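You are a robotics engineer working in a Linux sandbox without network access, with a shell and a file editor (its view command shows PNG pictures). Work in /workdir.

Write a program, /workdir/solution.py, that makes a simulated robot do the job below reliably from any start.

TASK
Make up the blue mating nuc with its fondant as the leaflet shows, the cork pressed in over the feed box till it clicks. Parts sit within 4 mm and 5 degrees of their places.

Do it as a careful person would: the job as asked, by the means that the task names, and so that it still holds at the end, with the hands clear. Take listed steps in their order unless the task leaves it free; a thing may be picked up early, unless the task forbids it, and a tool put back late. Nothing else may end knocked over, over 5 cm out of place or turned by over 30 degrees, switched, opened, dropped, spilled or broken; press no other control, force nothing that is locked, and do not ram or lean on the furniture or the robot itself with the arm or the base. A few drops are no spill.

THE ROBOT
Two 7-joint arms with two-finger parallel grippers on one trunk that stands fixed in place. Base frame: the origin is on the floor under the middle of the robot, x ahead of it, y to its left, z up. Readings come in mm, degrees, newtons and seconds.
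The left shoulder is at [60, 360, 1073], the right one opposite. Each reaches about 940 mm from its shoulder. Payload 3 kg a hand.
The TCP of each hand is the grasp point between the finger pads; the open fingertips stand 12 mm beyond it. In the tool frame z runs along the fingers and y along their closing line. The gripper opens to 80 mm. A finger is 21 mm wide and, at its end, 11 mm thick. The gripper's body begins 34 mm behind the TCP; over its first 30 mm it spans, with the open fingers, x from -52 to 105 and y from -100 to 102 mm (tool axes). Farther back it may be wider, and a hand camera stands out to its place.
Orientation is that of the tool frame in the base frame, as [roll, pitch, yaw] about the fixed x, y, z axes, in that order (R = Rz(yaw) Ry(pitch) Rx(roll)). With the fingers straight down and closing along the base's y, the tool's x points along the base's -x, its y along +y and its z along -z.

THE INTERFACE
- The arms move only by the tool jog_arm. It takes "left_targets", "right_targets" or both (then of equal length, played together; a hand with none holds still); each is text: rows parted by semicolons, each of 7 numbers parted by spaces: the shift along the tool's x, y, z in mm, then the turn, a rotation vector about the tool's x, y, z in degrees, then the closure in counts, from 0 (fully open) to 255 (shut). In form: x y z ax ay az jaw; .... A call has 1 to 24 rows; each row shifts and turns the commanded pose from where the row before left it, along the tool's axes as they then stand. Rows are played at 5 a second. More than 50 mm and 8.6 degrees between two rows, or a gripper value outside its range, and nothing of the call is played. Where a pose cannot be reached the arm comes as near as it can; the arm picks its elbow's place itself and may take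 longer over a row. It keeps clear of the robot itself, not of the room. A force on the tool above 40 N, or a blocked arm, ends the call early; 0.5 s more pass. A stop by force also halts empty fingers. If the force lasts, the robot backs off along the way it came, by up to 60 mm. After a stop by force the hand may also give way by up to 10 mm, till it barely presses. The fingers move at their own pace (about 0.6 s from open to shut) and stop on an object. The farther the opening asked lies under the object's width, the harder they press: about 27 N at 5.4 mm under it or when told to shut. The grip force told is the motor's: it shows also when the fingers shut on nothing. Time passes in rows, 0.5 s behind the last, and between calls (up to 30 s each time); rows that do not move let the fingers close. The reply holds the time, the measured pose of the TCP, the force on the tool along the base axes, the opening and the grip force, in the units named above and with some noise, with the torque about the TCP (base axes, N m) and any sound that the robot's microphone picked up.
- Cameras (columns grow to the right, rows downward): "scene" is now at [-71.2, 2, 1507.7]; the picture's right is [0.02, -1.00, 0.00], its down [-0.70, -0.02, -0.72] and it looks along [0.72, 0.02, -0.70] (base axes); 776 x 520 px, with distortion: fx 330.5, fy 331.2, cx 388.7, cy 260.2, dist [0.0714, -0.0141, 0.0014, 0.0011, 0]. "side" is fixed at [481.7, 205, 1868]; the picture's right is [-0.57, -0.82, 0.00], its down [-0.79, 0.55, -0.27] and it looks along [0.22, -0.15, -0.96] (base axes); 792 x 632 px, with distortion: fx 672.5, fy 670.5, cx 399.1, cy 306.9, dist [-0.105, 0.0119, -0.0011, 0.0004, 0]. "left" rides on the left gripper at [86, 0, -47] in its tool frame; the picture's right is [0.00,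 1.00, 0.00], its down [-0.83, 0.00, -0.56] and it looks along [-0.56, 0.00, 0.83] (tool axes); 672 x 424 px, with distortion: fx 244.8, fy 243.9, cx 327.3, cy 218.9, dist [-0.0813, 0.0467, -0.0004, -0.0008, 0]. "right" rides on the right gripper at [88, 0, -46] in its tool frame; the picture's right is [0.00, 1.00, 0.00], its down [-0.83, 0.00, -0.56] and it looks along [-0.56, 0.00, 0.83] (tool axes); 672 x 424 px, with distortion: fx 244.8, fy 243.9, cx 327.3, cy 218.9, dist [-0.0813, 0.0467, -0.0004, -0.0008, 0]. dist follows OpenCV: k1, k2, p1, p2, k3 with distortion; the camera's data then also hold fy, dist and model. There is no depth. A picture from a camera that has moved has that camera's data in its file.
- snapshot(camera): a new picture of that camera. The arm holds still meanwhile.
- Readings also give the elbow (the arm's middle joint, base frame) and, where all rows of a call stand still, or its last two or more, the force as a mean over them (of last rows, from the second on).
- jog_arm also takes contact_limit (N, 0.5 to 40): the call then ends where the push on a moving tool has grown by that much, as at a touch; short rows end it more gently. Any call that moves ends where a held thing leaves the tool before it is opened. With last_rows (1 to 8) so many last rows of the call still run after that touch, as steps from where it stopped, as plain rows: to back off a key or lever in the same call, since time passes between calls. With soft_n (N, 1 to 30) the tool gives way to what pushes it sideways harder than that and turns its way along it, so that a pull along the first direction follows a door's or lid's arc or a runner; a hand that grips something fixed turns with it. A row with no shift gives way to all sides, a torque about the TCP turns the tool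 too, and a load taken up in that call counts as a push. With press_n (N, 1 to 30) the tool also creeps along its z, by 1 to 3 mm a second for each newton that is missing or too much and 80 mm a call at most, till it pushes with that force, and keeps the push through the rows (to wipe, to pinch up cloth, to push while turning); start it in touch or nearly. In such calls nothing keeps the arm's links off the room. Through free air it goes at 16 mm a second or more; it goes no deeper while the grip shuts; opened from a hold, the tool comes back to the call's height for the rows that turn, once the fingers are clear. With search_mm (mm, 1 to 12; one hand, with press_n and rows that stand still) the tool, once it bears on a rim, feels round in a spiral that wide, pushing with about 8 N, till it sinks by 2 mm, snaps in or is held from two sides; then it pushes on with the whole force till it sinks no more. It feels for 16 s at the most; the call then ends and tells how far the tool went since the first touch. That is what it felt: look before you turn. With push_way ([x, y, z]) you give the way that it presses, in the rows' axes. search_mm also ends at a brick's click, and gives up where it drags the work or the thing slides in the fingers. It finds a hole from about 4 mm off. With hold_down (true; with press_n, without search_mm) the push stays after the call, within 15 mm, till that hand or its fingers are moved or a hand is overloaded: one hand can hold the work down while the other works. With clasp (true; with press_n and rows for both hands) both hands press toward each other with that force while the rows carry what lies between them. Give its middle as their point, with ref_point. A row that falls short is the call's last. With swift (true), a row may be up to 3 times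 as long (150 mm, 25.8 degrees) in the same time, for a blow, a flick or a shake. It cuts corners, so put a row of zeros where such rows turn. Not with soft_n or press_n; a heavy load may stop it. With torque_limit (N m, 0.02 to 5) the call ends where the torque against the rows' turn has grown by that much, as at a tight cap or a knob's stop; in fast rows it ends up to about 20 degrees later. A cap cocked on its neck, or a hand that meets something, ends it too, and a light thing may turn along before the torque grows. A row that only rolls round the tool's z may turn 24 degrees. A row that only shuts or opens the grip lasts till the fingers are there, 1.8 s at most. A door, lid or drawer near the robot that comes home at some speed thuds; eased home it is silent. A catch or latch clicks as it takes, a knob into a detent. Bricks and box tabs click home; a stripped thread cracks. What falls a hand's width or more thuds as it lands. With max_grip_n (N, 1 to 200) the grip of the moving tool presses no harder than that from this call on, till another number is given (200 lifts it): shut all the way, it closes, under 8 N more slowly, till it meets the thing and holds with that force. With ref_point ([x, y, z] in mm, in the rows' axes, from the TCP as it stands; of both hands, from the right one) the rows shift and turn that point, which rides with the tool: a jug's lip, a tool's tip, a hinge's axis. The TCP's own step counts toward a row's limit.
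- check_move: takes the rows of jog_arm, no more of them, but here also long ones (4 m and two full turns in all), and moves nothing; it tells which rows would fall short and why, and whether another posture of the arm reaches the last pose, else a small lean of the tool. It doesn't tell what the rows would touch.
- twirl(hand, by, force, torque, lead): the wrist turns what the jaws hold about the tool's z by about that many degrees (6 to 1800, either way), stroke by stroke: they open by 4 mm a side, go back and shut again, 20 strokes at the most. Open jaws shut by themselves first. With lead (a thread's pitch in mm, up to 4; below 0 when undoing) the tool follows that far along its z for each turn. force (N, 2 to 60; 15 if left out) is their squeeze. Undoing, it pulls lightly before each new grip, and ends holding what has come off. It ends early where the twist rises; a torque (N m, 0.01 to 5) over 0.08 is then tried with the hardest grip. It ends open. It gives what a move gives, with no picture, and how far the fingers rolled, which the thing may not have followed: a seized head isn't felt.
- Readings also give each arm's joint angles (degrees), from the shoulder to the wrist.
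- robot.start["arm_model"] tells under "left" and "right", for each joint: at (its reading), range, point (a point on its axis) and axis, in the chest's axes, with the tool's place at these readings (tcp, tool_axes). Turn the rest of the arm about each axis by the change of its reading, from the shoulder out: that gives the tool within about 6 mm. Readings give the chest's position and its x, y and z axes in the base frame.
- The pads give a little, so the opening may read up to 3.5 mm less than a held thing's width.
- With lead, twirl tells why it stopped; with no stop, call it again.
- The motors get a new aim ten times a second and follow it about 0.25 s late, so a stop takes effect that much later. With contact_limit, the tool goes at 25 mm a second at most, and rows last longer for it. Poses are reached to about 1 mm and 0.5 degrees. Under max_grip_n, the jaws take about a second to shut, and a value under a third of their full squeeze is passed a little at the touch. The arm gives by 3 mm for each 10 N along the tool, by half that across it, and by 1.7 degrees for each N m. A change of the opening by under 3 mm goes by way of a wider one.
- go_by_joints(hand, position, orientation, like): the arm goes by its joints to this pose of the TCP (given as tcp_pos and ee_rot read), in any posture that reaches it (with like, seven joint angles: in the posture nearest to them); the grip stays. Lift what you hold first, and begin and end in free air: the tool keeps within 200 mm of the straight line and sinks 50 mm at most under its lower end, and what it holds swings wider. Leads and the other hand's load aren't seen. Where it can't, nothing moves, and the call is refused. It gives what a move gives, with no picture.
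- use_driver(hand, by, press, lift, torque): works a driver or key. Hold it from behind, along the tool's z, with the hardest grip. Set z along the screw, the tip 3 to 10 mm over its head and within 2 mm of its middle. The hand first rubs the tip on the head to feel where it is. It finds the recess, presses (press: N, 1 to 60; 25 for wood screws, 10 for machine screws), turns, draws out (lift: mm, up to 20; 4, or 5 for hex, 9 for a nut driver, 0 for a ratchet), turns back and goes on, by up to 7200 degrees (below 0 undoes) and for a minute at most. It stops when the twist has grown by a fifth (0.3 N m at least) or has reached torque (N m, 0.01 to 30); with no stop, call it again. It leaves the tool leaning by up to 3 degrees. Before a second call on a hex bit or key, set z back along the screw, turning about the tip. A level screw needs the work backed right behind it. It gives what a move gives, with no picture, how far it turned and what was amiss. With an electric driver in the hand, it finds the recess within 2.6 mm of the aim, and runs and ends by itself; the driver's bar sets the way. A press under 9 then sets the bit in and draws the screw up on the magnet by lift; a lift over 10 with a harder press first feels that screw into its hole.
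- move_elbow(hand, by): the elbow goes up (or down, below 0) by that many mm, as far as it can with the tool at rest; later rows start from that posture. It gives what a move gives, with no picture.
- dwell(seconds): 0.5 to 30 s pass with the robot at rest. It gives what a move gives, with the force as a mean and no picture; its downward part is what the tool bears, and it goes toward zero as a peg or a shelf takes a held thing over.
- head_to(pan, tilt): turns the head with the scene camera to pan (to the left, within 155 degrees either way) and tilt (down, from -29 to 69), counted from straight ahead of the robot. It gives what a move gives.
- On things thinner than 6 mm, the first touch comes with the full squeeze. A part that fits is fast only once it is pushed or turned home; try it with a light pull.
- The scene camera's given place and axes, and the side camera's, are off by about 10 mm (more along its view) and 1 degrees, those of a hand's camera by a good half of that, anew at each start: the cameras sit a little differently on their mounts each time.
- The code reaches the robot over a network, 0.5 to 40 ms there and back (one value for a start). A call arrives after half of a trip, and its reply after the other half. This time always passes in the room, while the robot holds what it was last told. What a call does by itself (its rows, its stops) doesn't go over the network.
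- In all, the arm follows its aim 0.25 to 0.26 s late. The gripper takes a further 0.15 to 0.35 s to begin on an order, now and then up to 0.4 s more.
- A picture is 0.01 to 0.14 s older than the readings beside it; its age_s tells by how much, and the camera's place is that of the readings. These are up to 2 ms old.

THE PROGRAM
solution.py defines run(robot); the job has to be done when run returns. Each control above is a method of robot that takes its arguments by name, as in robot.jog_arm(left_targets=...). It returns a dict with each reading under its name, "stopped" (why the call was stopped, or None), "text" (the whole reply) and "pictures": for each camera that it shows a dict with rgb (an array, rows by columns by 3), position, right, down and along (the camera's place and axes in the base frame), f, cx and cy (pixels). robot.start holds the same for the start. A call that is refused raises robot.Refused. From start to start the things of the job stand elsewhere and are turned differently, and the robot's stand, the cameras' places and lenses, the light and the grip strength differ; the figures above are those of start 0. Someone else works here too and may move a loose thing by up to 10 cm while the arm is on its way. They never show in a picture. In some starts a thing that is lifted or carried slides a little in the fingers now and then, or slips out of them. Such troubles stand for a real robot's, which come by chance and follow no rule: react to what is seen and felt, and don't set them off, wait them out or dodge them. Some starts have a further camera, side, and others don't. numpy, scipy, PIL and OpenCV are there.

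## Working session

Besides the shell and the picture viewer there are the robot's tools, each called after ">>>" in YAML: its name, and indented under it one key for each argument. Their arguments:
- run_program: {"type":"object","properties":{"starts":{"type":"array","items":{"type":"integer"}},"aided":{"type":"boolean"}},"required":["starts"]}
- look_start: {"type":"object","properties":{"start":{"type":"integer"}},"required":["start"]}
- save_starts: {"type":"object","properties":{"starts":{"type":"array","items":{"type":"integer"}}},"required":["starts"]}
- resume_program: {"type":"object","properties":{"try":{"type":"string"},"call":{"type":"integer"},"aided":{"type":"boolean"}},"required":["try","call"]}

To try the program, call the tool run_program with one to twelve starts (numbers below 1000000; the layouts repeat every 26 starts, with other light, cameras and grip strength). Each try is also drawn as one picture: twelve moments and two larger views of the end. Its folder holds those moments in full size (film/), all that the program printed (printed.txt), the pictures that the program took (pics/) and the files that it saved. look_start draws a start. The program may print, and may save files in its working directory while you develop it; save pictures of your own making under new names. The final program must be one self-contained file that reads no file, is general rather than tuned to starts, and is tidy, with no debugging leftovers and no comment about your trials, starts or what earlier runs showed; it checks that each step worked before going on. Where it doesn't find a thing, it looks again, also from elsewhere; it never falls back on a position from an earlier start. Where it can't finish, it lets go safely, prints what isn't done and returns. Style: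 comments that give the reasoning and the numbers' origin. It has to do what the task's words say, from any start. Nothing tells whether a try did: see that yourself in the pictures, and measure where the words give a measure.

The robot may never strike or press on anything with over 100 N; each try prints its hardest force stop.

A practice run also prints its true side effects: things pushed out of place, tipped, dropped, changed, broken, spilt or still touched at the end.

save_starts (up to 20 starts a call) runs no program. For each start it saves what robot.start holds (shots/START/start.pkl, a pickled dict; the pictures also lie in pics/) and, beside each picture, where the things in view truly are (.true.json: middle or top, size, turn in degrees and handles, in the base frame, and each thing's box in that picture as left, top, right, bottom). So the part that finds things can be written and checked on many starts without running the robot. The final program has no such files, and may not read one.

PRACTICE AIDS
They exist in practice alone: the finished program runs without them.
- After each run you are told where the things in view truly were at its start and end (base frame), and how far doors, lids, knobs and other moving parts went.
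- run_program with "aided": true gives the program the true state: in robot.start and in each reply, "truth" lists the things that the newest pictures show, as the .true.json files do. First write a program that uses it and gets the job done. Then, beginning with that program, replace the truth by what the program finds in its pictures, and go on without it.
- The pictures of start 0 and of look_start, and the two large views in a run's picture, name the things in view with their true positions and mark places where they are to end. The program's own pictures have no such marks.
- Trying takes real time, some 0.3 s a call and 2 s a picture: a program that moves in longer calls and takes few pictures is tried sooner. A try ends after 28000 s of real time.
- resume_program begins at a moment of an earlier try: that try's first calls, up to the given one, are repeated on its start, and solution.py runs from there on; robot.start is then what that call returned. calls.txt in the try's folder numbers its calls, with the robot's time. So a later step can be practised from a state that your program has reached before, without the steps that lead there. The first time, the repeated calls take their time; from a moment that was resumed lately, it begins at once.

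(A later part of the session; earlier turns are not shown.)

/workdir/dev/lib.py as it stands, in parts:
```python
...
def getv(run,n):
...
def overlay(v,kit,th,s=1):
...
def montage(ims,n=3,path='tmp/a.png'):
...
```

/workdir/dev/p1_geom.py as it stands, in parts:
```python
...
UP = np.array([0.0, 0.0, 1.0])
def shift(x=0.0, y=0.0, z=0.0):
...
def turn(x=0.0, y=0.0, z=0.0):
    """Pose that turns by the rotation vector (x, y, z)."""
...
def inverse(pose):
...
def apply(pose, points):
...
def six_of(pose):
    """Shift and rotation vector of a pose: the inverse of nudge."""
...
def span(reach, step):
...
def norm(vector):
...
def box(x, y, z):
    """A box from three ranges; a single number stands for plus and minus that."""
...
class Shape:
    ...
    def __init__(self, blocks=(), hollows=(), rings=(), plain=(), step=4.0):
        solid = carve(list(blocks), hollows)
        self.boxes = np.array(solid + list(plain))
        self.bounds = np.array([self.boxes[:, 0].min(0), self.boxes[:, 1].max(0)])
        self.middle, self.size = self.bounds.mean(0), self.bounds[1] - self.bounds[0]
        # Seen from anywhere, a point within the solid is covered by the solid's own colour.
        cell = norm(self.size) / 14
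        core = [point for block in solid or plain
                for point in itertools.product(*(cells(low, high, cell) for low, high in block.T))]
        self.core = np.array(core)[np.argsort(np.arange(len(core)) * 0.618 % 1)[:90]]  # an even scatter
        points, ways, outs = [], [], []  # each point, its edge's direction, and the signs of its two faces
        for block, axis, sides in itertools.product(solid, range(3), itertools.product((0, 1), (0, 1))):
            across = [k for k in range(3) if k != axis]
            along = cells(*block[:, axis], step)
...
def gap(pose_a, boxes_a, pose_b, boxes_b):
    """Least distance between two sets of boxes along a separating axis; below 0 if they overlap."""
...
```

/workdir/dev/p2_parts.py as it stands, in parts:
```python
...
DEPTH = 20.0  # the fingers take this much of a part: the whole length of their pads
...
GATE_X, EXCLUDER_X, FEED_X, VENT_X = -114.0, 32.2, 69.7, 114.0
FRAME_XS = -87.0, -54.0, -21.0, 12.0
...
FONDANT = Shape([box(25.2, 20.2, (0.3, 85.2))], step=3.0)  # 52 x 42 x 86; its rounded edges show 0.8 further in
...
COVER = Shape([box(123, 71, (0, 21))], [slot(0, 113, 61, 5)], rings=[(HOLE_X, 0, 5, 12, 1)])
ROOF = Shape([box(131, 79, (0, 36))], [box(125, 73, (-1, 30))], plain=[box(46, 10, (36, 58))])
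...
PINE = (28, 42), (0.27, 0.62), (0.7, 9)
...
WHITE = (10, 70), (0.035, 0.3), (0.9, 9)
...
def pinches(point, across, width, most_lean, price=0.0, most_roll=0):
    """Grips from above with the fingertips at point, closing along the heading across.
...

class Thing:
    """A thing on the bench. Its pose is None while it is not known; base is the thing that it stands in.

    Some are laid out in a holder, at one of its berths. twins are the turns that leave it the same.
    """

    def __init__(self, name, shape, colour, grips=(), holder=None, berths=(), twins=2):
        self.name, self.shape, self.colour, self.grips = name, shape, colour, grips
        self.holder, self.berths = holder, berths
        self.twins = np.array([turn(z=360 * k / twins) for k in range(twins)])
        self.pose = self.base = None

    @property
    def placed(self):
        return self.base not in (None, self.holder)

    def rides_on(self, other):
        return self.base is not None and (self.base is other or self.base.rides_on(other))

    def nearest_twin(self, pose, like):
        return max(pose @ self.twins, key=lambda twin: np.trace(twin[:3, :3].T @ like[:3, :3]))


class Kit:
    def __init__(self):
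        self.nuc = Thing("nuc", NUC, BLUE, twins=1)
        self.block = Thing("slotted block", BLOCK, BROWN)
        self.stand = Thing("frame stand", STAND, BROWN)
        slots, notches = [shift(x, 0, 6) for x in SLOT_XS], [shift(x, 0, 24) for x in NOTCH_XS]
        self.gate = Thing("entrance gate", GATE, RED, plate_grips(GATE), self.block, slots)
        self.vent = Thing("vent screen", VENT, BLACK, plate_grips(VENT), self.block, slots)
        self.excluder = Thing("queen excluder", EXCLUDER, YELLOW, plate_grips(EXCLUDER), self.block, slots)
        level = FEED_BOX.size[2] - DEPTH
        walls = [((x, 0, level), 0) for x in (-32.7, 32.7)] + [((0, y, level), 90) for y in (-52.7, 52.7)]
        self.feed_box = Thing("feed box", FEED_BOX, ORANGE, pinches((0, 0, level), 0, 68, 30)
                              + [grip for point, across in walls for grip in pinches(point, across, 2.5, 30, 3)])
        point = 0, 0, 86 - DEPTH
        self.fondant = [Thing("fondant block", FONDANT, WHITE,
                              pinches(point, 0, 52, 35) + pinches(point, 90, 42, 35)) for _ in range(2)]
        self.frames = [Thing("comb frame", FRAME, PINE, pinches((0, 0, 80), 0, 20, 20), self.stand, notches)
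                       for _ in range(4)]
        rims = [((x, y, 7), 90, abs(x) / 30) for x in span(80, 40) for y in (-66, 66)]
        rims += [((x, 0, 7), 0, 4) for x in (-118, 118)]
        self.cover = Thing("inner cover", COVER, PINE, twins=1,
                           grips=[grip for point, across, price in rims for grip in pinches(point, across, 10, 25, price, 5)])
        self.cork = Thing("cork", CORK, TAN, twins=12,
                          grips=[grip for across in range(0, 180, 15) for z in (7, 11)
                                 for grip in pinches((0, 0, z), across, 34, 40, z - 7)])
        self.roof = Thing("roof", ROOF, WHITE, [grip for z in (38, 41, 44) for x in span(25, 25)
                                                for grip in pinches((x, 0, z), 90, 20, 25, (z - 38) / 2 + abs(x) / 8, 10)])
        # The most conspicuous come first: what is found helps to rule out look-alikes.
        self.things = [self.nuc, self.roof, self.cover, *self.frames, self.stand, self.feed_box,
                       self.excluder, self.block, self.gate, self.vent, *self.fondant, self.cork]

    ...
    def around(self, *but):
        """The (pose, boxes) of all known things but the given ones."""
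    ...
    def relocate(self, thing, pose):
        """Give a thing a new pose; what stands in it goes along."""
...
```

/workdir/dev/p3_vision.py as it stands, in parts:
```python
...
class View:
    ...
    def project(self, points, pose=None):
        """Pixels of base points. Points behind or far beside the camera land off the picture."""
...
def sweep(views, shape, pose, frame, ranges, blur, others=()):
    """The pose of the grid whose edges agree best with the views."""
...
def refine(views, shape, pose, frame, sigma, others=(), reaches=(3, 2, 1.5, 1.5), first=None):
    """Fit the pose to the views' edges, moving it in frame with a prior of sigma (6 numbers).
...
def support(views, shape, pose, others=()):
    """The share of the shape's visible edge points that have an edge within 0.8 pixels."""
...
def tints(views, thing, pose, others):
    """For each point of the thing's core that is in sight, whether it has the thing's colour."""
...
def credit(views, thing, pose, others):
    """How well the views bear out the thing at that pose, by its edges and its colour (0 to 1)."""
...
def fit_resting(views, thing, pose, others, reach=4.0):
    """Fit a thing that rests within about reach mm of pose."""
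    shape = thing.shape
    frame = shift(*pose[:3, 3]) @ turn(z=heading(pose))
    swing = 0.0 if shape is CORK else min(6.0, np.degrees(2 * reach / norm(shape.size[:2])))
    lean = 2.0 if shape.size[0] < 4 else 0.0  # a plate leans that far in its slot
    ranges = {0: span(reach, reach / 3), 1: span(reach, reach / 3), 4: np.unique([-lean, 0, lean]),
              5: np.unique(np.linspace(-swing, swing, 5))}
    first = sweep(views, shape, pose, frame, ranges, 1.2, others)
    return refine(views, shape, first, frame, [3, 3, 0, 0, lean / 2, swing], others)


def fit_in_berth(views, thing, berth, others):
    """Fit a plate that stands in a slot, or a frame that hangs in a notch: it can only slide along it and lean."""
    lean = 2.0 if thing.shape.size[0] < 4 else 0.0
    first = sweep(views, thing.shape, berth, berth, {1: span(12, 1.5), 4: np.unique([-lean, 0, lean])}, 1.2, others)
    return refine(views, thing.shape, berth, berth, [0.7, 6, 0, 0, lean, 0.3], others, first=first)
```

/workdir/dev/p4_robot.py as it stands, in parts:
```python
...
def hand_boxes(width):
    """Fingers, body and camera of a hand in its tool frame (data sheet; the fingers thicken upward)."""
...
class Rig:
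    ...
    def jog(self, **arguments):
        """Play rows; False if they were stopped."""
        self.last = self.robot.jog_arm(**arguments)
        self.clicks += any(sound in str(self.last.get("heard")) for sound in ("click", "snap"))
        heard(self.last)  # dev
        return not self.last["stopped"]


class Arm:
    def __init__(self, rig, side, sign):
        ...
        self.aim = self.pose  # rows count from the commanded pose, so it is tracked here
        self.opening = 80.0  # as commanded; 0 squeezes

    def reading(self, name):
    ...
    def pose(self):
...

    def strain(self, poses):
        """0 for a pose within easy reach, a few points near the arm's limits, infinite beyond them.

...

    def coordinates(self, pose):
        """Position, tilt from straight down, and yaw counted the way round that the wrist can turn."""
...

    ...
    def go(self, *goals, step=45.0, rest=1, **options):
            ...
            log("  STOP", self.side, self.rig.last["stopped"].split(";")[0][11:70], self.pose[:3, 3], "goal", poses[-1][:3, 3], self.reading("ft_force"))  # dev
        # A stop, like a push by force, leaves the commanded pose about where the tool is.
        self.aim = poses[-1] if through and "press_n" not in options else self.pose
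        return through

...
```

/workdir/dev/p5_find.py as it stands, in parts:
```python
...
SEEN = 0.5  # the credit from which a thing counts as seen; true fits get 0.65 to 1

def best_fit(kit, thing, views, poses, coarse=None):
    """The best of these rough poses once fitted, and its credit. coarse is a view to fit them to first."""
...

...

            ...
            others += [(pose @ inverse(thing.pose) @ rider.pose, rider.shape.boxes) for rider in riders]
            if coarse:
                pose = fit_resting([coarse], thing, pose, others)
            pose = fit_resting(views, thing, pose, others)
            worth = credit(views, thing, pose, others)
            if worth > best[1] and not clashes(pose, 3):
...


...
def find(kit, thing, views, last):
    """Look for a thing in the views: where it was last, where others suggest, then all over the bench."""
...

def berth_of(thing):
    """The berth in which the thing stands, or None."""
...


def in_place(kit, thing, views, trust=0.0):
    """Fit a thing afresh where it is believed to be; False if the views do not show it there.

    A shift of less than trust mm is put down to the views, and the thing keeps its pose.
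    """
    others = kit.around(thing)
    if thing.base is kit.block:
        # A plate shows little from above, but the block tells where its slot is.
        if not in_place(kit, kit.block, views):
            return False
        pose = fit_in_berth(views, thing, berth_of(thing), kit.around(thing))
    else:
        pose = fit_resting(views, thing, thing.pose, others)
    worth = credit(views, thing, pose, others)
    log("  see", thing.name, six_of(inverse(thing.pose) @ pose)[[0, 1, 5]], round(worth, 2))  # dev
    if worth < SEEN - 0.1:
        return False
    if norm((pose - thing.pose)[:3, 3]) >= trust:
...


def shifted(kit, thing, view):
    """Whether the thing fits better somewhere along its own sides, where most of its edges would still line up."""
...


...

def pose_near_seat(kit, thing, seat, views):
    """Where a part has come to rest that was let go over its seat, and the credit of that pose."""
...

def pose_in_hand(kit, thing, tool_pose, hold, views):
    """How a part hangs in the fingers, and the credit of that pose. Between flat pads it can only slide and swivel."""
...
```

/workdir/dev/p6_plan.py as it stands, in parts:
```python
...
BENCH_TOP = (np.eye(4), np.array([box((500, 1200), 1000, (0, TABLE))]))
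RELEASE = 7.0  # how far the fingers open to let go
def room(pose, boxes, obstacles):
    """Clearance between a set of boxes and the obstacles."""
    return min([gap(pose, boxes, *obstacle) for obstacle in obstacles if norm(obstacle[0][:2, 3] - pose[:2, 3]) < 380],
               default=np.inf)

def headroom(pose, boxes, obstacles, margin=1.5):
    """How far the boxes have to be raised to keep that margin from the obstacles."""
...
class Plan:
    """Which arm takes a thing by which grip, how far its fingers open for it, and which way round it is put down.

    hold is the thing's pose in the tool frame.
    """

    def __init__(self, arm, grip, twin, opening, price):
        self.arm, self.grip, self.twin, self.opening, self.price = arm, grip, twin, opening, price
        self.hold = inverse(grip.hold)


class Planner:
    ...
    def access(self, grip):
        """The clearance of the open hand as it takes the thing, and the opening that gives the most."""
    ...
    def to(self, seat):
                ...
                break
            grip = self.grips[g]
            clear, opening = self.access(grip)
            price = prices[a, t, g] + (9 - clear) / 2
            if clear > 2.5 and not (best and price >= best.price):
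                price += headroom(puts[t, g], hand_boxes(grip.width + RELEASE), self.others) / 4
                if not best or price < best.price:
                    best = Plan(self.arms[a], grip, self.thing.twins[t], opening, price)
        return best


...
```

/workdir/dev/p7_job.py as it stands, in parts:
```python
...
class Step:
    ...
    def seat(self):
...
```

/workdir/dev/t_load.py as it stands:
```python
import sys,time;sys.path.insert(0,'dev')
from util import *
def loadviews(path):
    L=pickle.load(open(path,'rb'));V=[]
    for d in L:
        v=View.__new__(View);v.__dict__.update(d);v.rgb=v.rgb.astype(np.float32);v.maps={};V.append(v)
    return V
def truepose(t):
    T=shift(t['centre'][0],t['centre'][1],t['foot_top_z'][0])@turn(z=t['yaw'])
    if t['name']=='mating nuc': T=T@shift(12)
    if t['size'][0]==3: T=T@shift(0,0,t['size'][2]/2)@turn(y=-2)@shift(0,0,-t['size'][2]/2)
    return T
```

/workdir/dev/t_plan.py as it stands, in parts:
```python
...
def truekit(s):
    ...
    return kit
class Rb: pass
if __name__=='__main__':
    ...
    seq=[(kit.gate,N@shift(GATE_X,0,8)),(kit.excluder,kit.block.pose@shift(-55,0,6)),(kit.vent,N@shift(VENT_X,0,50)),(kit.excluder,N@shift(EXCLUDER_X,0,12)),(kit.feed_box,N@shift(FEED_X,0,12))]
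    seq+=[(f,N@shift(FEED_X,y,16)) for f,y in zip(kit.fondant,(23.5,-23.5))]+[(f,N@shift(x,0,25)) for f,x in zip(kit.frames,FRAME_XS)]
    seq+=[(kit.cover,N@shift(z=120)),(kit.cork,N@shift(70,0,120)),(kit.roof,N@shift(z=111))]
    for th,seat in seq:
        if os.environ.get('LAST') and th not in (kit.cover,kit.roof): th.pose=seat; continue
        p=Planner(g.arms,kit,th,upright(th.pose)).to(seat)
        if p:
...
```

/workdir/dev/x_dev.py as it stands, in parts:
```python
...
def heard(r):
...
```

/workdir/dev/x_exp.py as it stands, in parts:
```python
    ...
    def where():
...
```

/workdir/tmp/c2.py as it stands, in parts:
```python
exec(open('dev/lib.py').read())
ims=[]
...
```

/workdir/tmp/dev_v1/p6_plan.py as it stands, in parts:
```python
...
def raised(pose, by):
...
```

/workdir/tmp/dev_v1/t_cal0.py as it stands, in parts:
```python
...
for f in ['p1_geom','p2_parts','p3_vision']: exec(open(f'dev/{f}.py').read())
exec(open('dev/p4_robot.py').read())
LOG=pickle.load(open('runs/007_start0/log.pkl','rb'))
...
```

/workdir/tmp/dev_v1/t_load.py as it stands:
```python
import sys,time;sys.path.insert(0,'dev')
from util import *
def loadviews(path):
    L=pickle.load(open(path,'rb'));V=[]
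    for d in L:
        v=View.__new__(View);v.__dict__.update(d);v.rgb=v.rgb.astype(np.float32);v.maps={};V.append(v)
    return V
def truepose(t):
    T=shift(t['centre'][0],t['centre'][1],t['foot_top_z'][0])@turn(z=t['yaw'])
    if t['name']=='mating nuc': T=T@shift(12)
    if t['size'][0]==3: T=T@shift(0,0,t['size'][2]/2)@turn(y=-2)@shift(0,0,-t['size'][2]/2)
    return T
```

```bash
cd /workdir; export OMP_NUM_THREADS=1
python3 - <<'E'
import re
s=open('dev/p2_parts.py').read()
s=s.replace('''    Some are laid out in a holder, at one of its berths. twins are the turns that leave it the same.
    """

    def __init__(self, name, shape, colour, grips=(), holder=None, berths=(), twins=2):
        self.name, self.shape, self.colour, self.grips = name, shape, colour, grips
''','''    Some are laid out in a holder, at one of its berths. twins are the turns that leave it the same.
    presses are ways to set the spread fingertips on its top, to slide it.
    """

    def __init__(self, name, shape, colour, grips=(), holder=None, berths=(), twins=2, presses=()):
        self.name, self.shape, self.colour, self.grips, self.presses = name, shape, colour, grips, presses
''')
old=s[s.index("        point = 0, 0, 86 - DEPTH"):s.index("        self.frames = [")]
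s=s.replace(old,'''        # In the feed box there is room for the fingers only beside a block's narrow way, and only above its top.
        grips = pinches((0, 0, 71), 90, 42, 35) + pinches((0, 0, 71), 0, 52, 35, 20)
        presses = pinches((0, 0, 86), 90, 12, 0) + pinches((0, 0, 86), 0, 12, 0)
        self.fondant = [Thing("fondant block", FONDANT, WHITE, grips, presses=presses) for _ in range(2)]
''')
old=s[s.index('        self.cover = Thing('):s.index('        self.cork = Thing(')]
s=s.replace(old,'''        grips = [grip for point, across, price in rims for grip in pinches(point, across, 10, 25, price, 5)]
        self.cover = Thing("inner cover", COVER, PINE, grips, twins=1, presses=lid_presses(5))
''')
old=s[s.index('        self.roof = Thing('):s.index('        # The most conspicuous')]
s=s.replace(old,'''        grips = [grip for z in (38, 41, 44) for x in span(25, 25)
                 for grip in pinches((x, 0, z), 90, 20, 25, (z - 38) / 2 + abs(x) / 8, 10)]
        self.roof = Thing("roof", ROOF, WHITE, grips, presses=lid_presses(36))
''')
s=s.replace('''class Thing:
''','''def lid_presses(top):
    """Presses along the sides and at the ends of the cover or the roof, clear of its rim, hole or handle."""
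    spots = [((x, y, top), 0) for x in (-55, 0, 55) for y in (-42, 42)] + [((x, 0, top), 90) for x in (-94, 94)]
    return [grip for point, across in spots for grip in pinches(point, across, 50, 40, norm(point[:2]) / 40)]


class Thing:
''')
open('dev/p2_parts.py','w').write(s)

s=open('dev/p4_robot.py').read()
old=s[s.index('    def strain(self, poses):'):s.index('    def coordinates')]
s=s.replace(old,'''    def wrist_point(self, poses):
        """The last joint's axis is met 207 behind the TCP, and the wrist lies 88 beside that point (arm_model)."""
        ahead = poses[..., :3, 2]
        flange = poses[..., :3, 3] - 207 * ahead
        inward = self.shoulder - flange
        inward = inward - (inward * ahead).sum(-1, keepdims=True) * ahead
        return flange + 88 * inward / np.linalg.norm(inward, axis=-1, keepdims=True)

    def forearm(self, pose):
        """The wrist's housing and the forearm's end as (pose, boxes); the forearm rises toward the elbow."""
        wrist = self.wrist_point(pose)
        way = self.shoulder + 100 * UP - wrist
        return shift(*wrist), np.array([box(60, 60, 66) + way * along / norm(way) for along in (0, 110)])

    def strain(self, poses):
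        """0 for a pose within easy reach, a few points near the arm's limits, infinite beyond them.

        The straight arm spans 719 from shoulder to wrist.
        """
        stretch = np.linalg.norm(self.wrist_point(poses) - self.shoulder, axis=-1)
        roll = np.abs(self.wrist(poses)[1])
        beyond = (stretch > 712) | (roll > 155) | (poses[..., 2, 2] > -0.45)
        return np.where(beyond, np.inf, np.maximum(0, stretch - 680) / 6 + np.maximum(0, roll - 120) / 12)

''')
s=s.replace('''        # A stop, like a push by force, leaves the commanded pose about where the tool is.
        self.aim = poses[-1] if through and "press_n" not in options else self.pose
''','''        # A stop, a push by force or a row out of reach leaves the commanded pose about where the tool is.
        as_told = through and "press_n" not in options and "out of reach" not in self.rig.last["text"]
        self.aim = poses[-1] if as_told else self.pose
''')
s=s.replace('''        self.opening = 80.0  # as commanded; 0 squeezes
''','''        self.opening = 80.0  # as commanded; 0 squeezes
''')
s=s.replace('''        heard(self.last)  # dev
''','''        heard(self.last, arguments)  # dev
''')
open('dev/p4_robot.py','w').write(s)

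s=open('dev/p6_plan.py').read()
s=s.replace('''    hold is the thing's pose in the tool frame.
    """

    def __init__(self, arm, grip, twin, opening, price):
        self.arm, self.grip, self.twin, self.opening, self.price = arm, grip, twin, opening, price
        self.hold = inverse(grip.hold)
''','''    hold is the thing's pose in the tool frame; origin is the pose from which it was taken.
    """

    def __init__(self, arm, grip, twin, opening, price):
        self.arm, self.grip, self.twin, self.opening, self.price = arm, grip, twin, opening, price
        self.hold, self.origin = inverse(grip.hold), None
''')
s=s.replace('''            grip = self.grips[g]
            clear, opening = self.access(grip)
            price = prices[a, t, g] + (9 - clear) / 2
            if clear > 2.5 and not (best and price >= best.price):
                price += headroom(puts[t, g], hand_boxes(grip.width + RELEASE), self.others) / 4
                if not best or price < best.price:
                    best = Plan(self.arms[a], grip, self.thing.twins[t], opening, price)
        return best
''','''            arm, grip = self.arms[a], self.grips[g]
            clear, opening = self.access(grip)
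            price = prices[a, t, g] + (9 - clear) / 2
            if clear > 2.5 and not (best and price >= best.price):
                fall = headroom(puts[t, g], hand_boxes(grip.width + RELEASE), self.others)
                ends = self.start @ grip.take, raised(puts[t, g], fall)
                if not (best and price + fall / 4 >= best.price) and all(forearm_free(arm, end, self.others) for end in ends):
                    best = Plan(arm, grip, self.thing.twins[t], opening, price + fall / 4)
        return best


def forearm_free(arm, pose, obstacles):
    return room(*arm.forearm(pose), [*obstacles, BENCH_TOP]) > 3


def plan_slide(arms, kit, thing, goal):
    """The arm and the press with which to slide a thing to goal, or None."""
    others = kit.around(thing)
    options = [(press.price + max(arm.strain(raised(pose @ press.take, rise)) for pose in (thing.pose, goal) for rise in (0, 130)),
                arm, press) for arm in arms for press in thing.presses]
    for price, arm, press in sorted(options, key=lambda option: option[0]):
        if price < np.inf and all(room(pose @ press.take, hand_boxes(press.width), others) > 1.5
                                  and forearm_free(arm, pose @ press.take, others) for pose in (thing.pose, goal)):
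            return arm, press
    return None
''')
s=s.replace('''    return min([gap(pose, boxes, *obstacle) for obstacle in obstacles if norm(obstacle[0][:2, 3] - pose[:2, 3]) < 380],
               default=np.inf)''','''    near = [obstacle for obstacle in obstacles if obstacle is BENCH_TOP or norm(obstacle[0][:2, 3] - pose[:2, 3]) < 380]
    return min([gap(pose, boxes, *obstacle) for obstacle in near], default=np.inf)''')
open('dev/p6_plan.py','w').write(s)
s=open('dev/t_plan.py').read()
s=s.replace("zip(kit.fondant,(23.5,-23.5))","zip(kit.fondant,(0,-23.5))").replace("        th.pose=seat\n    print","        th.pose=seat if th is not kit.fondant[0] else seat@shift(y=23.5)\n        if os.environ.get('FIRST') and th is kit.fondant[1]: break\n    print")
open('dev/t_plan.py','w').write(s)
E
(FIRST=1 python3 dev/t_plan.py 0 1 2 3 4 5 6 7 8 9 10 11 12 > tmp/p1.txt & FIRST=1 python3 dev/t_plan.py 13 14 15 16 17 18 19 20 21 22 23 24 25 > tmp/p2.txt; wait); cat tmp/p1.txt tmp/p2.txt | sed 's/entr //; s/quee //g; s/,0\//\//g' | cut -c1-200
```

```text
0 6s L15/5 L25/2 vent R25/9 L15/2 feed R0/8 fond R0/0 fond R0/9
1 7s L15/5 L20/2 vent L25/11 L15/2 feed R0/7 fond R-25/8 fond R0/9
2 6s R25/10 R-25/6 vent R-30/12 R30/5 feed R0/9 fond R0/0 fond R0/9
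3 4s L25/8 R25/7 vent R15/7 L25/3 feed R0/8 fond R0/0 fond R0/9
4 7s L-10/3 L15/2 vent L25/8 L10/1 feed R0/8 fond R0/0 fond R0/9
5 8s R-30/11 R30/6 vent R-30/10 R30/5 feed R0/7 fond R0/0 fond R-15/11
6 4s R15/5 R15/2 vent R5/4 R15/2 feed R0/10 fond R0/0 fond R0/9
7 5s L25/10 R25/6 vent R-30/11 L30/4 feed R0/10 fond R0/0 fond R0/9
8 7s R15/5 R20/3 vent R10/6 R20/2 feed R0/7 fond R0/0 fond R-35/19
9 7s L-10/3 L15/2 vent L15/9 L10/1 feed L0/7 fond R0/0 fond R0/9
10 10s L20/6 L30/6 vent R-30/18 L20/2 feed R0/7 fond R0/0 fond R0/9
11 6s R15/5 R15/2 vent R0/3 R15/2 feed R0/10 fond R0/0 fond R0/9
12 6s L5/3 L15/2 vent R15/6 L-5/1 feed R0/8 fond R0/0 fond R0/9
13 7s L15/5 L20/3 vent R15/13 L15/2 feed R0/7 fond R0/0 fond R0/9
14 6s L-30/11 R30/6 vent R5/4 L-30/6 feed R0/7 fond R0/0 fond R0/9
15 6s L-10/4 L20/2 vent L30/10 L10/1 feed R0/9 fond R0/0 fond R0/9
16 7s L15/5 L25/2 vent R30/9 L15/2 feed R0/7 fond R0/0 fond R0/9
17 8s L15/5 L15/3 vent R10/13 L15/2 feed R0/8 fond R0/0 fond R0/9
18 6s L-30/10 L-30/7 vent L25/19 L-30/5 feed R0/8 fond R0/0 fond R0/9
19 6s L15/6 L25/3 vent R15/7 L20/2 feed R0/8 fond R0/0 fond R0/9
20 6s L15/5 L20/8 vent R25/13 L15/2 feed R0/7 fond R0/0 fond R0/9
21 8s L20/6 L25/7 vent R-30/12 L20/3 feed R0/7 fond R0/0 fond R0/9
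22 8s L-5/3 L-10/1 vent L15/6 L-5/1 feed L0/9 fond L0/0 fond R0/9
23 7s L25/10 R30/6 vent R10/5 L30/4 feed R0/7 fond R0/0 fond R0/9
24 7s L-5/3 L-10/1 vent L10/6 L-5/0 feed L0/9 fond L0/0 fond R0/9
25 10s L20/6 L30/6 vent R-30/14 L20/2 feed R0/7 fond R0/0 fond R0/9
```

```bash
cd /workdir; export OMP_NUM_THREADS=1; python3 - <<'E'
s=open('dev/p3_vision.py').read()
old=s[s.index('def fit_in_berth'):]
s=s.replace(old,'''def fit_in_berth(views, thing, berth, others):
    """Fit a plate that stands in a slot, or a frame that hangs in a notch: it can only slide along it and lean."""
    lean = 2.0 if thing.shape.size[0] < 4 else 0.0
    first = sweep(views, thing.shape, berth, berth, {1: span(9, 1.5), 4: np.unique([-lean, 0, lean])}, 1.2, others)
    fits = [refine(views, thing.shape, berth, berth, [0.7, 4, 0, 0, lean, 0.3], others, first=pose)
            for pose in (first, berth @ turn(y=lean), berth @ turn(y=-lean))]
    # Thin things have few edges to place them by, so the middle of the berth is preferred.
    return max(fits, key=lambda pose: credit(views, thing, pose, others) - norm((pose - berth)[:3, 3]) / 60)
''')
open('dev/p3_vision.py','w').write(s)
s=open('dev/p5_find.py').read()
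s=s.replace('''            if coarse:
                pose = fit_resting([coarse], thing, pose, others)
            pose = fit_resting(views, thing, pose, others)
''','''            if (berth := berth_at(thing, pose)) is not None:
                pose = fit_in_berth(views, thing, berth, others)
            else:
                pose = fit_resting(views, thing, fit_resting([coarse], thing, pose, others) if coarse else pose, others)
''')
old=s[s.index('def berth_of'):s.index('def shifted')]
s=s.replace(old,'''def in_place(kit, thing, views, trust=0.0):
    """Fit a thing afresh where it is believed to be; False if the views do not show it there.

    A shift of less than trust mm is put down to the views, and the thing keeps its pose.
    """
    others = kit.around(thing)
    pose = fit_resting(views, thing, thing.pose, others)
    worth = credit(views, thing, pose, others)
    log("  see", thing.name, six_of(inverse(thing.pose) @ pose)[[0, 1, 5]], round(worth, 2))  # dev
    if worth < SEEN - 0.1:
        return False
    if norm((pose - thing.pose)[:3, 3]) >= trust:
        kit.relocate(thing, pose)
    return True


''')
s=s.replace('''def best_fit(''','''def berth_at(thing, pose):
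    """The berth in which the thing stands if it has that pose, or None."""
    if thing.holder and thing.holder.pose is not None:
        for berth in thing.holder.pose @ np.array(thing.berths):
            if np.all(np.abs(apply(inverse(berth), pose[:3, 3])) < [10, 25, 5]):
                return berth
    return None


def best_fit(''',1)
old=s[s.index('def pose_near_seat'):s.index('def pose_in_hand')]
s=s.replace(old,'''def pose_near_seat(kit, thing, seat, play, views):
    """Where a part has come to rest that was let go over its seat, and the credit of that pose.

    If it went down, it lies level within play mm of the seat; caught on a rim it stands 10 mm higher or more.
    """
    others, fits = kit.around(thing), []
    for rise in (0, 11, 18, 26):
        level, reach = raised(seat, rise), 9 if rise else play
        ranges = {0: span(reach, 1.5), 1: span(reach, 1.5), 5: span(4, 2) if not rise and play > 3 else [0]}
        first = sweep(views, thing.shape, level, level, ranges, 1.2, others)
        sigma = [2, 2, 2.5, 3, 3, 2] if rise else [min(2, play / 2)] * 2 + [0.3, 0.3, 0.3, 2]
        pose = refine(views, thing.shape, first, first @ shift(z=thing.shape.size[2]), sigma, others)
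        if not rise or (pose - seat)[2, 3] > 7:
            fits.append((pose, credit(views, thing, pose, others)))
    log("  fits", np.array([100 * fit[1] for fit in fits]).astype(int))  # dev
    # The other fits have more freedom, so they must do clearly better.
    return max(fits, key=lambda fit: fit[1] + 0.2 * (fit is fits[0]))


''')
open('dev/p5_find.py','w').write(s)
E
cat > tmp/t_done.py <<'E'
exec(open('dev/lib.py').read())
F=[]
log=lambda *a: F.append(a[1]) if 'fits' in a[0] else None
R={}
for f in sorted(glob.glob(sys.argv[1]+'/v*_done.pkl')):
    r,n=f.split('/')[1],int(f.split('/')[2][1:4])
    V,kit,th=getv(r,n); N=kit.nuc.pose
    if th.pose is None: continue
    seats={'ent':[N@shift(GATE_X,0,8)],'ven':[N@shift(VENT_X,0,50)],'que':[N@shift(EXCLUDER_X,0,12)]+([] if kit.block.pose is None else [kit.block.pose@b for b in th.berths]),'fee':[N@shift(FEED_X,0,12)],'fon':[N@shift(FEED_X,y,16) for y in (-23.5,23.5)],'com':[N@shift(x,0,25) for x in FRAME_XS],'inn':[N@shift(z=120)],'cor':[N@shift(70,0,120)],'roo':[N@shift(z=111)]}[th.name[:3]]
    seat=min(seats,key=lambda s:norm((s-th.pose)[:3,3])); th.pose=None
    p,w=pose_near_seat(kit,th,seat,9 if th.name[:3] in('fon','inn','cor') else 1.5,V)
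    off=six_of(inverse(seat)@p)
    R.setdefault(th.name,[]).append('%s:%d/%d'%(r[-3:],F[-1][0],max([0,*F[-1][1:]]))+(' !%s'%off[[0,1,2,5]].round().astype(int) if norm(off[:3])>2.5 or abs(off[5])>2.5 else ''))
for k,v in R.items(): print(k,' '.join(v))
E
cat > tmp/t_stock.py <<'E'
exec(open('dev/lib.py').read())
exec(open('dev/t_plan.py').read().split('class Rb')[0].split('\n',2)[2])
for r in sys.argv[1:]:
    V,kit,th=getv(r,1); T=truekit(int(r.split('start')[1])%26); out=[]
    for t in kit.things[1:]: t.pose=t.base=None
    for t in (kit.excluder,kit.block,kit.excluder,kit.gate,kit.vent):
        p,w=find(kit,t,V,None); t.pose=p; tr=T.things[kit.things.index(t)].pose
        out.append('%s %s %.2f'%(t.name[:3],six_of(inverse(tr@shift(*t.shape.middle))@t.nearest_twin(p,tr)@shift(*t.shape.middle))[[0,1,5]].round().astype(int),w))
    print(r[-3:],' '.join(out[1:]))
E
python3 tmp/t_done.py 'runs/01[34]_*' & python3 tmp/t_stock.py $(cd runs; ls -d 014_*) > tmp/p1.txt; wait; cat tmp/p1.txt
```

```text
inner cover t58:95/39 ![-3  0  0  0] t76:83/36
cork t58:62/33 ![-3  1 -1  4] t76:63/39 ![-1  0  0  4]
roof t58:94/48 t76:95/44
entrance gate 100:61/45 101:76/73 102:89/52 103:97/82 104:76/56 105:58/61 106:68/51 107:90/44 108:78/57 109:64/36 110:49/37 111:17/64 ![-3  1 11  0]
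queen excluder 100:87/70 101:60/57 102:89/62 102:77/35 103:68/62 103:80/77 104:94/81 104:82/68 106:84/60 107:95/84 107:98/64 108:74/69 109:94/75 110:88/67 110:77/69 110:82/47
vent screen 102:77/48 104:36/41 106:31/32 107:81/64 110:43/33
feed box 102:70/44 104:81/57 107:89/55 110:84/52
fondant block 102:75/56 ![-3 -5  0 -2] 104:86/66 ![-1  3  0  1] 104:93/50 ![ 3 -1  0  0] 107:17/51 ![-3  9 25  0] 110:85/45 ![-3  0  0 -5]
comb frame 104:98/60 104:97/57 104:99/57 104:98/60
100 slo [ 0 -1  0] 0.78 que [0 0 0] 0.94 ent [0 0 0] 0.87 ven [ 0 -1  0] 0.82
101 slo [0 0 0] 0.78 que [0 1 0] 0.86 ent [0 1 0] 0.86 ven [0 0 0] 0.76
102 slo [0 0 0] 0.84 que [0 0 0] 0.96 ent [0 0 0] 0.73 ven [1 0 0] 0.94
103 slo [0 1 0] 0.73 que [0 0 0] 0.93 ent [0 0 0] 0.89 ven [0 0 0] 0.84
104 slo [ 0  0 -1] 0.62 que [-1  0  0] 0.99 ent [-1  1 -1] 0.96 ven [-1  0  0] 0.81
105 slo [ 0 -1  0] 0.68 que [ 0 -1  0] 0.95 ent [ 0 -1  0] 0.84 ven [ 0 -1  0] 0.87
106 slo [0 0 0] 0.78 que [-1  0  0] 0.91 ent [-1  0  0] 0.83 ven [-1  0  0] 0.69
107 slo [0 0 0] 0.65 que [0 0 0] 0.89 ent [ 2 -1  0] 0.79 ven [ 0 -1  0] 0.87
108 slo [ 1  1 -1] 0.76 que [ 1  1 -1] 0.91 ent [ 1  1 -1] 0.76 ven [1 0 0] 0.79
109 slo [-1  0  0] 0.70 que [-2  0  0] 0.88 ent [-1  0  0] 0.87 ven [-2  1  0] 0.67
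110 slo [0 2 0] 0.60 que [1 0 0] 0.82 ent [1 0 0] 0.87 ven [0 0 0] 0.75
111 slo [-1  0  0] 0.64 que [ 0 -1  0] 0.73 ent [ 1 -1  0] 0.82 ven [ 0 -2  0] 0.75
```

```bash
cd /workdir; export OMP_NUM_THREADS=1; cat > tmp/c3.py <<'E'
exec(open('dev/lib.py').read())
ims=[]
for r,n,loc in (('014_start111',9,shift(GATE_X,0,8)),('014_start105',11,shift(GATE_X,0,8)),('014_start106',19,shift(VENT_X,0,50))):
    V,kit,th=getv(r,n); th.pose=kit.nuc.pose@loc
    for v in V:
        c=v.project(apply(th.pose,[0,0,th.shape.size[2]])).astype(int); s=3;w=70
        im=cv2.copyMakeBorder(overlay(v,kit,th,s),w*s,w*s,w*s,w*s,0); ims.append(im[c[1]*s:(c[1]+2*w)*s,c[0]*s:(c[0]+2*w)*s])
        print(r,support([v],th.shape,th.pose,kit.around(th)),tints([v],th,th.pose,kit.around(th)).round())
montage(ims[0::2]+ims[1::2])
E
python3 tmp/c3.py
```

```text
014_start111 0.21739130434782608 [1. 1. 1. 1. 1. 1. 0. 1. 1. 1. 1. 1. 0. 1. 1. 1. 1. 1. 1. 1. 1. 1. 1. 0. 1. 1. 1. 1. 1. 1. 1. 1. 1. 1. 1. 1. 1. 1. 1. 0. 1. 1. 1. 1. 1. 1. 1. 1. 1. 1. 0. 1. 1. 1. 1. 1. 0. 1. 1. 1. 1. 1. 1. 1. 1. 1.
 1. 0. 1. 1. 1. 1.]
014_start111 0.6590909090909091 [0. 1. 0. 0. 0. 0. 1. 0.]
014_start105 0.616822429906542 [1. 1. 1. 0. 0. 0. 0. 0. 0. 0. 0. 1. 1. 1. 0. 1. 0. 0. 0. 0. 0. 0. 1. 1. 1. 1. 0. 0. 0. 0. 0. 1. 1. 1. 1. 0. 0. 0. 0. 0. 0. 1. 1. 1. 1. 1. 0. 1. 0. 0. 0. 0. 0. 1.]
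014_start105 0.75 [1. 1. 0. 0. 1. 0. 1. 0.]
014_start106 0.15384615384615385 [0. 0. 0. 0. 0. 0. 0. 1. 0. 1. 0. 1. 0. 0. 0. 0. 1. 0. 0. 0. 0. 0. 0. 0. 0. 0. 0. 1. 0. 0. 0. 1. 0. 1. 0. 0.]
014_start106 0.84375 [1. 1. 1. 1. 1. 1. 1. 1.]
```

View /workdir/tmp/a.png

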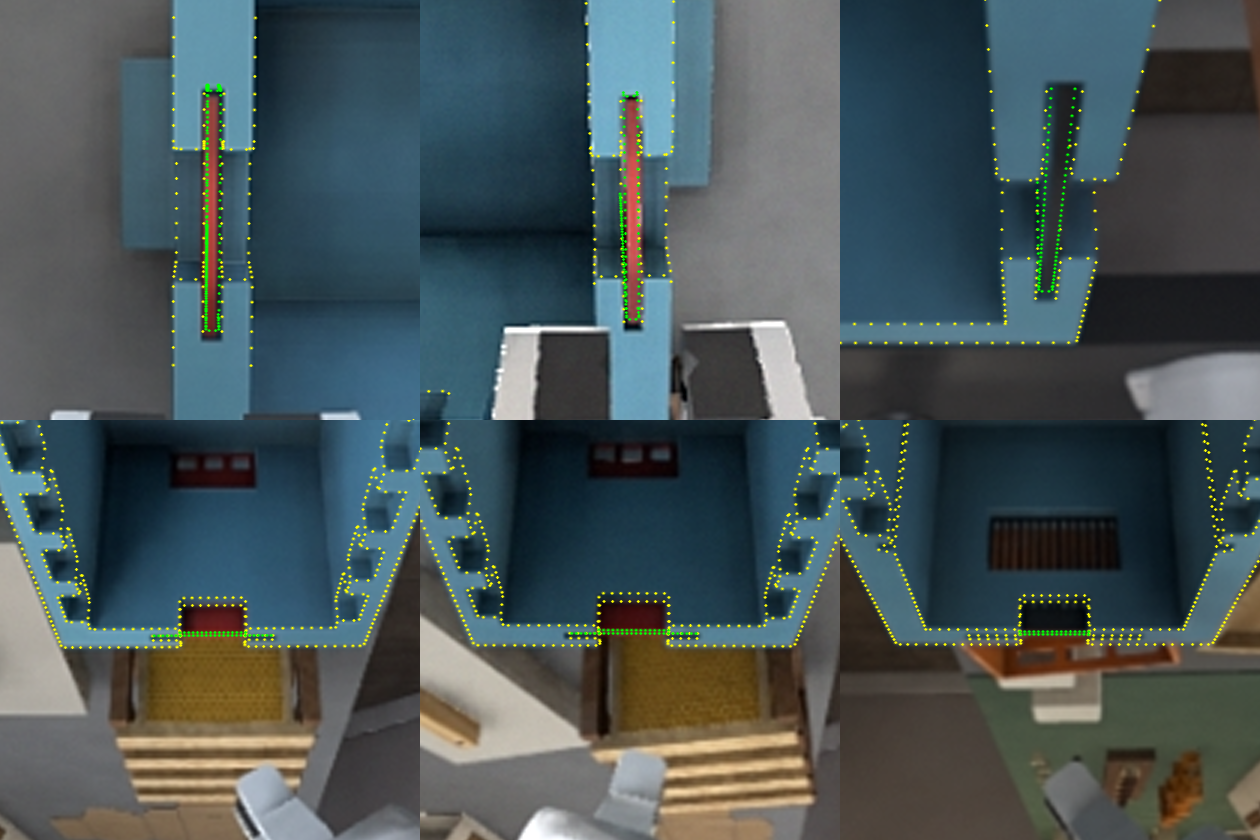

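```bash
cd /workdir; export OMP_NUM_THREADS=1; python3 - <<'E'
s=open('dev/p5_find.py').read()
s=s.replace('''    others, fits = kit.around(thing), []
    for rise in (0, 11, 18, 26):''','''    others, fits = kit.around(thing), []
    if thing.shape.thin:
        views = [view for view in views if abs(apply(inverse(seat), view.pose[:3, 3])[0]) > 50]  # edge-on, a plate tells nothing
    for rise in (0, 11, 18, 26):''')
s=s.replace('''        if not rise or (pose - seat)[2, 3] > 7:
            fits.append((pose, credit(views, thing, pose, others)))
''','''        if not rise and thing.shape.thin:
            fits.append((pose, support(views, thing.shape, pose, others)))  # down in its slot it shows hardly any colour
        elif not rise or (pose - seat)[2, 3] > 7:
            fits.append((pose, credit(views, thing, pose, others)))
''')
open('dev/p5_find.py','w').write(s)
s=open('dev/p1_geom.py').read()
s=s.replace('''        # Seen from anywhere, a point''','''        self.thin = self.size[0] < 4
        # Seen from anywhere, a point''')
open('dev/p1_geom.py','w').write(s)
s=open('dev/p3_vision.py').read()
s=s.replace("if shape.size[0] < 4","if shape.thin").replace("if thing.shape.size[0] < 4","if thing.shape.thin")
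open('dev/p3_vision.py','w').write(s)
E
python3 tmp/t_done.py 'runs/014_*' | head -3
```

```text
entrance gate 100:50/16 101:62/19 102:63/9 103:84/16 104:53/12 105:63/8 106:52/10 107:83/3 108:73/11 109:95/12 110:53/6 111:67/20
queen excluder 100:94/52 101:84/65 102:80/48 ![-2  0 -1 -3] 102:49/28 103:93/55 103:94/56 104:89/66 104:65/15 106:78/58 107:90/77 107:97/11 108:85/45 109:87/63 110:94/61 110:98/36 110:57/39
vent screen 102:56/24 104:50/31 106:60/25 107:70/21 110:100/18
```

```bash
cd /workdir && ls && wc -l dev/*.py
```

```text
dev
pics
runs
shots
solution.py
start0
tmp
   43 dev/base0.py
    3 dev/build.py
   29 dev/lib.py
  184 dev/p1_geom.py
  170 dev/p2_parts.py
  340 dev/p3_vision.py
  174 dev/p4_robot.py
  145 dev/p5_find.py
  114 dev/p6_plan.py
  369 dev/p7_job.py
   18 dev/t2.py
   25 dev/t_cal.py
   12 dev/t_cal0.py
   20 dev/t_find.py
   12 dev/t_load.py
   22 dev/t_parts.py
   27 dev/t_plan.py
   27 dev/util.py
   25 dev/v.py
   24 dev/x_dev.py
   27 dev/x_exp.py
   42 dev/x_motion.py
   18 dev/x_survey.py
 1870 total
```

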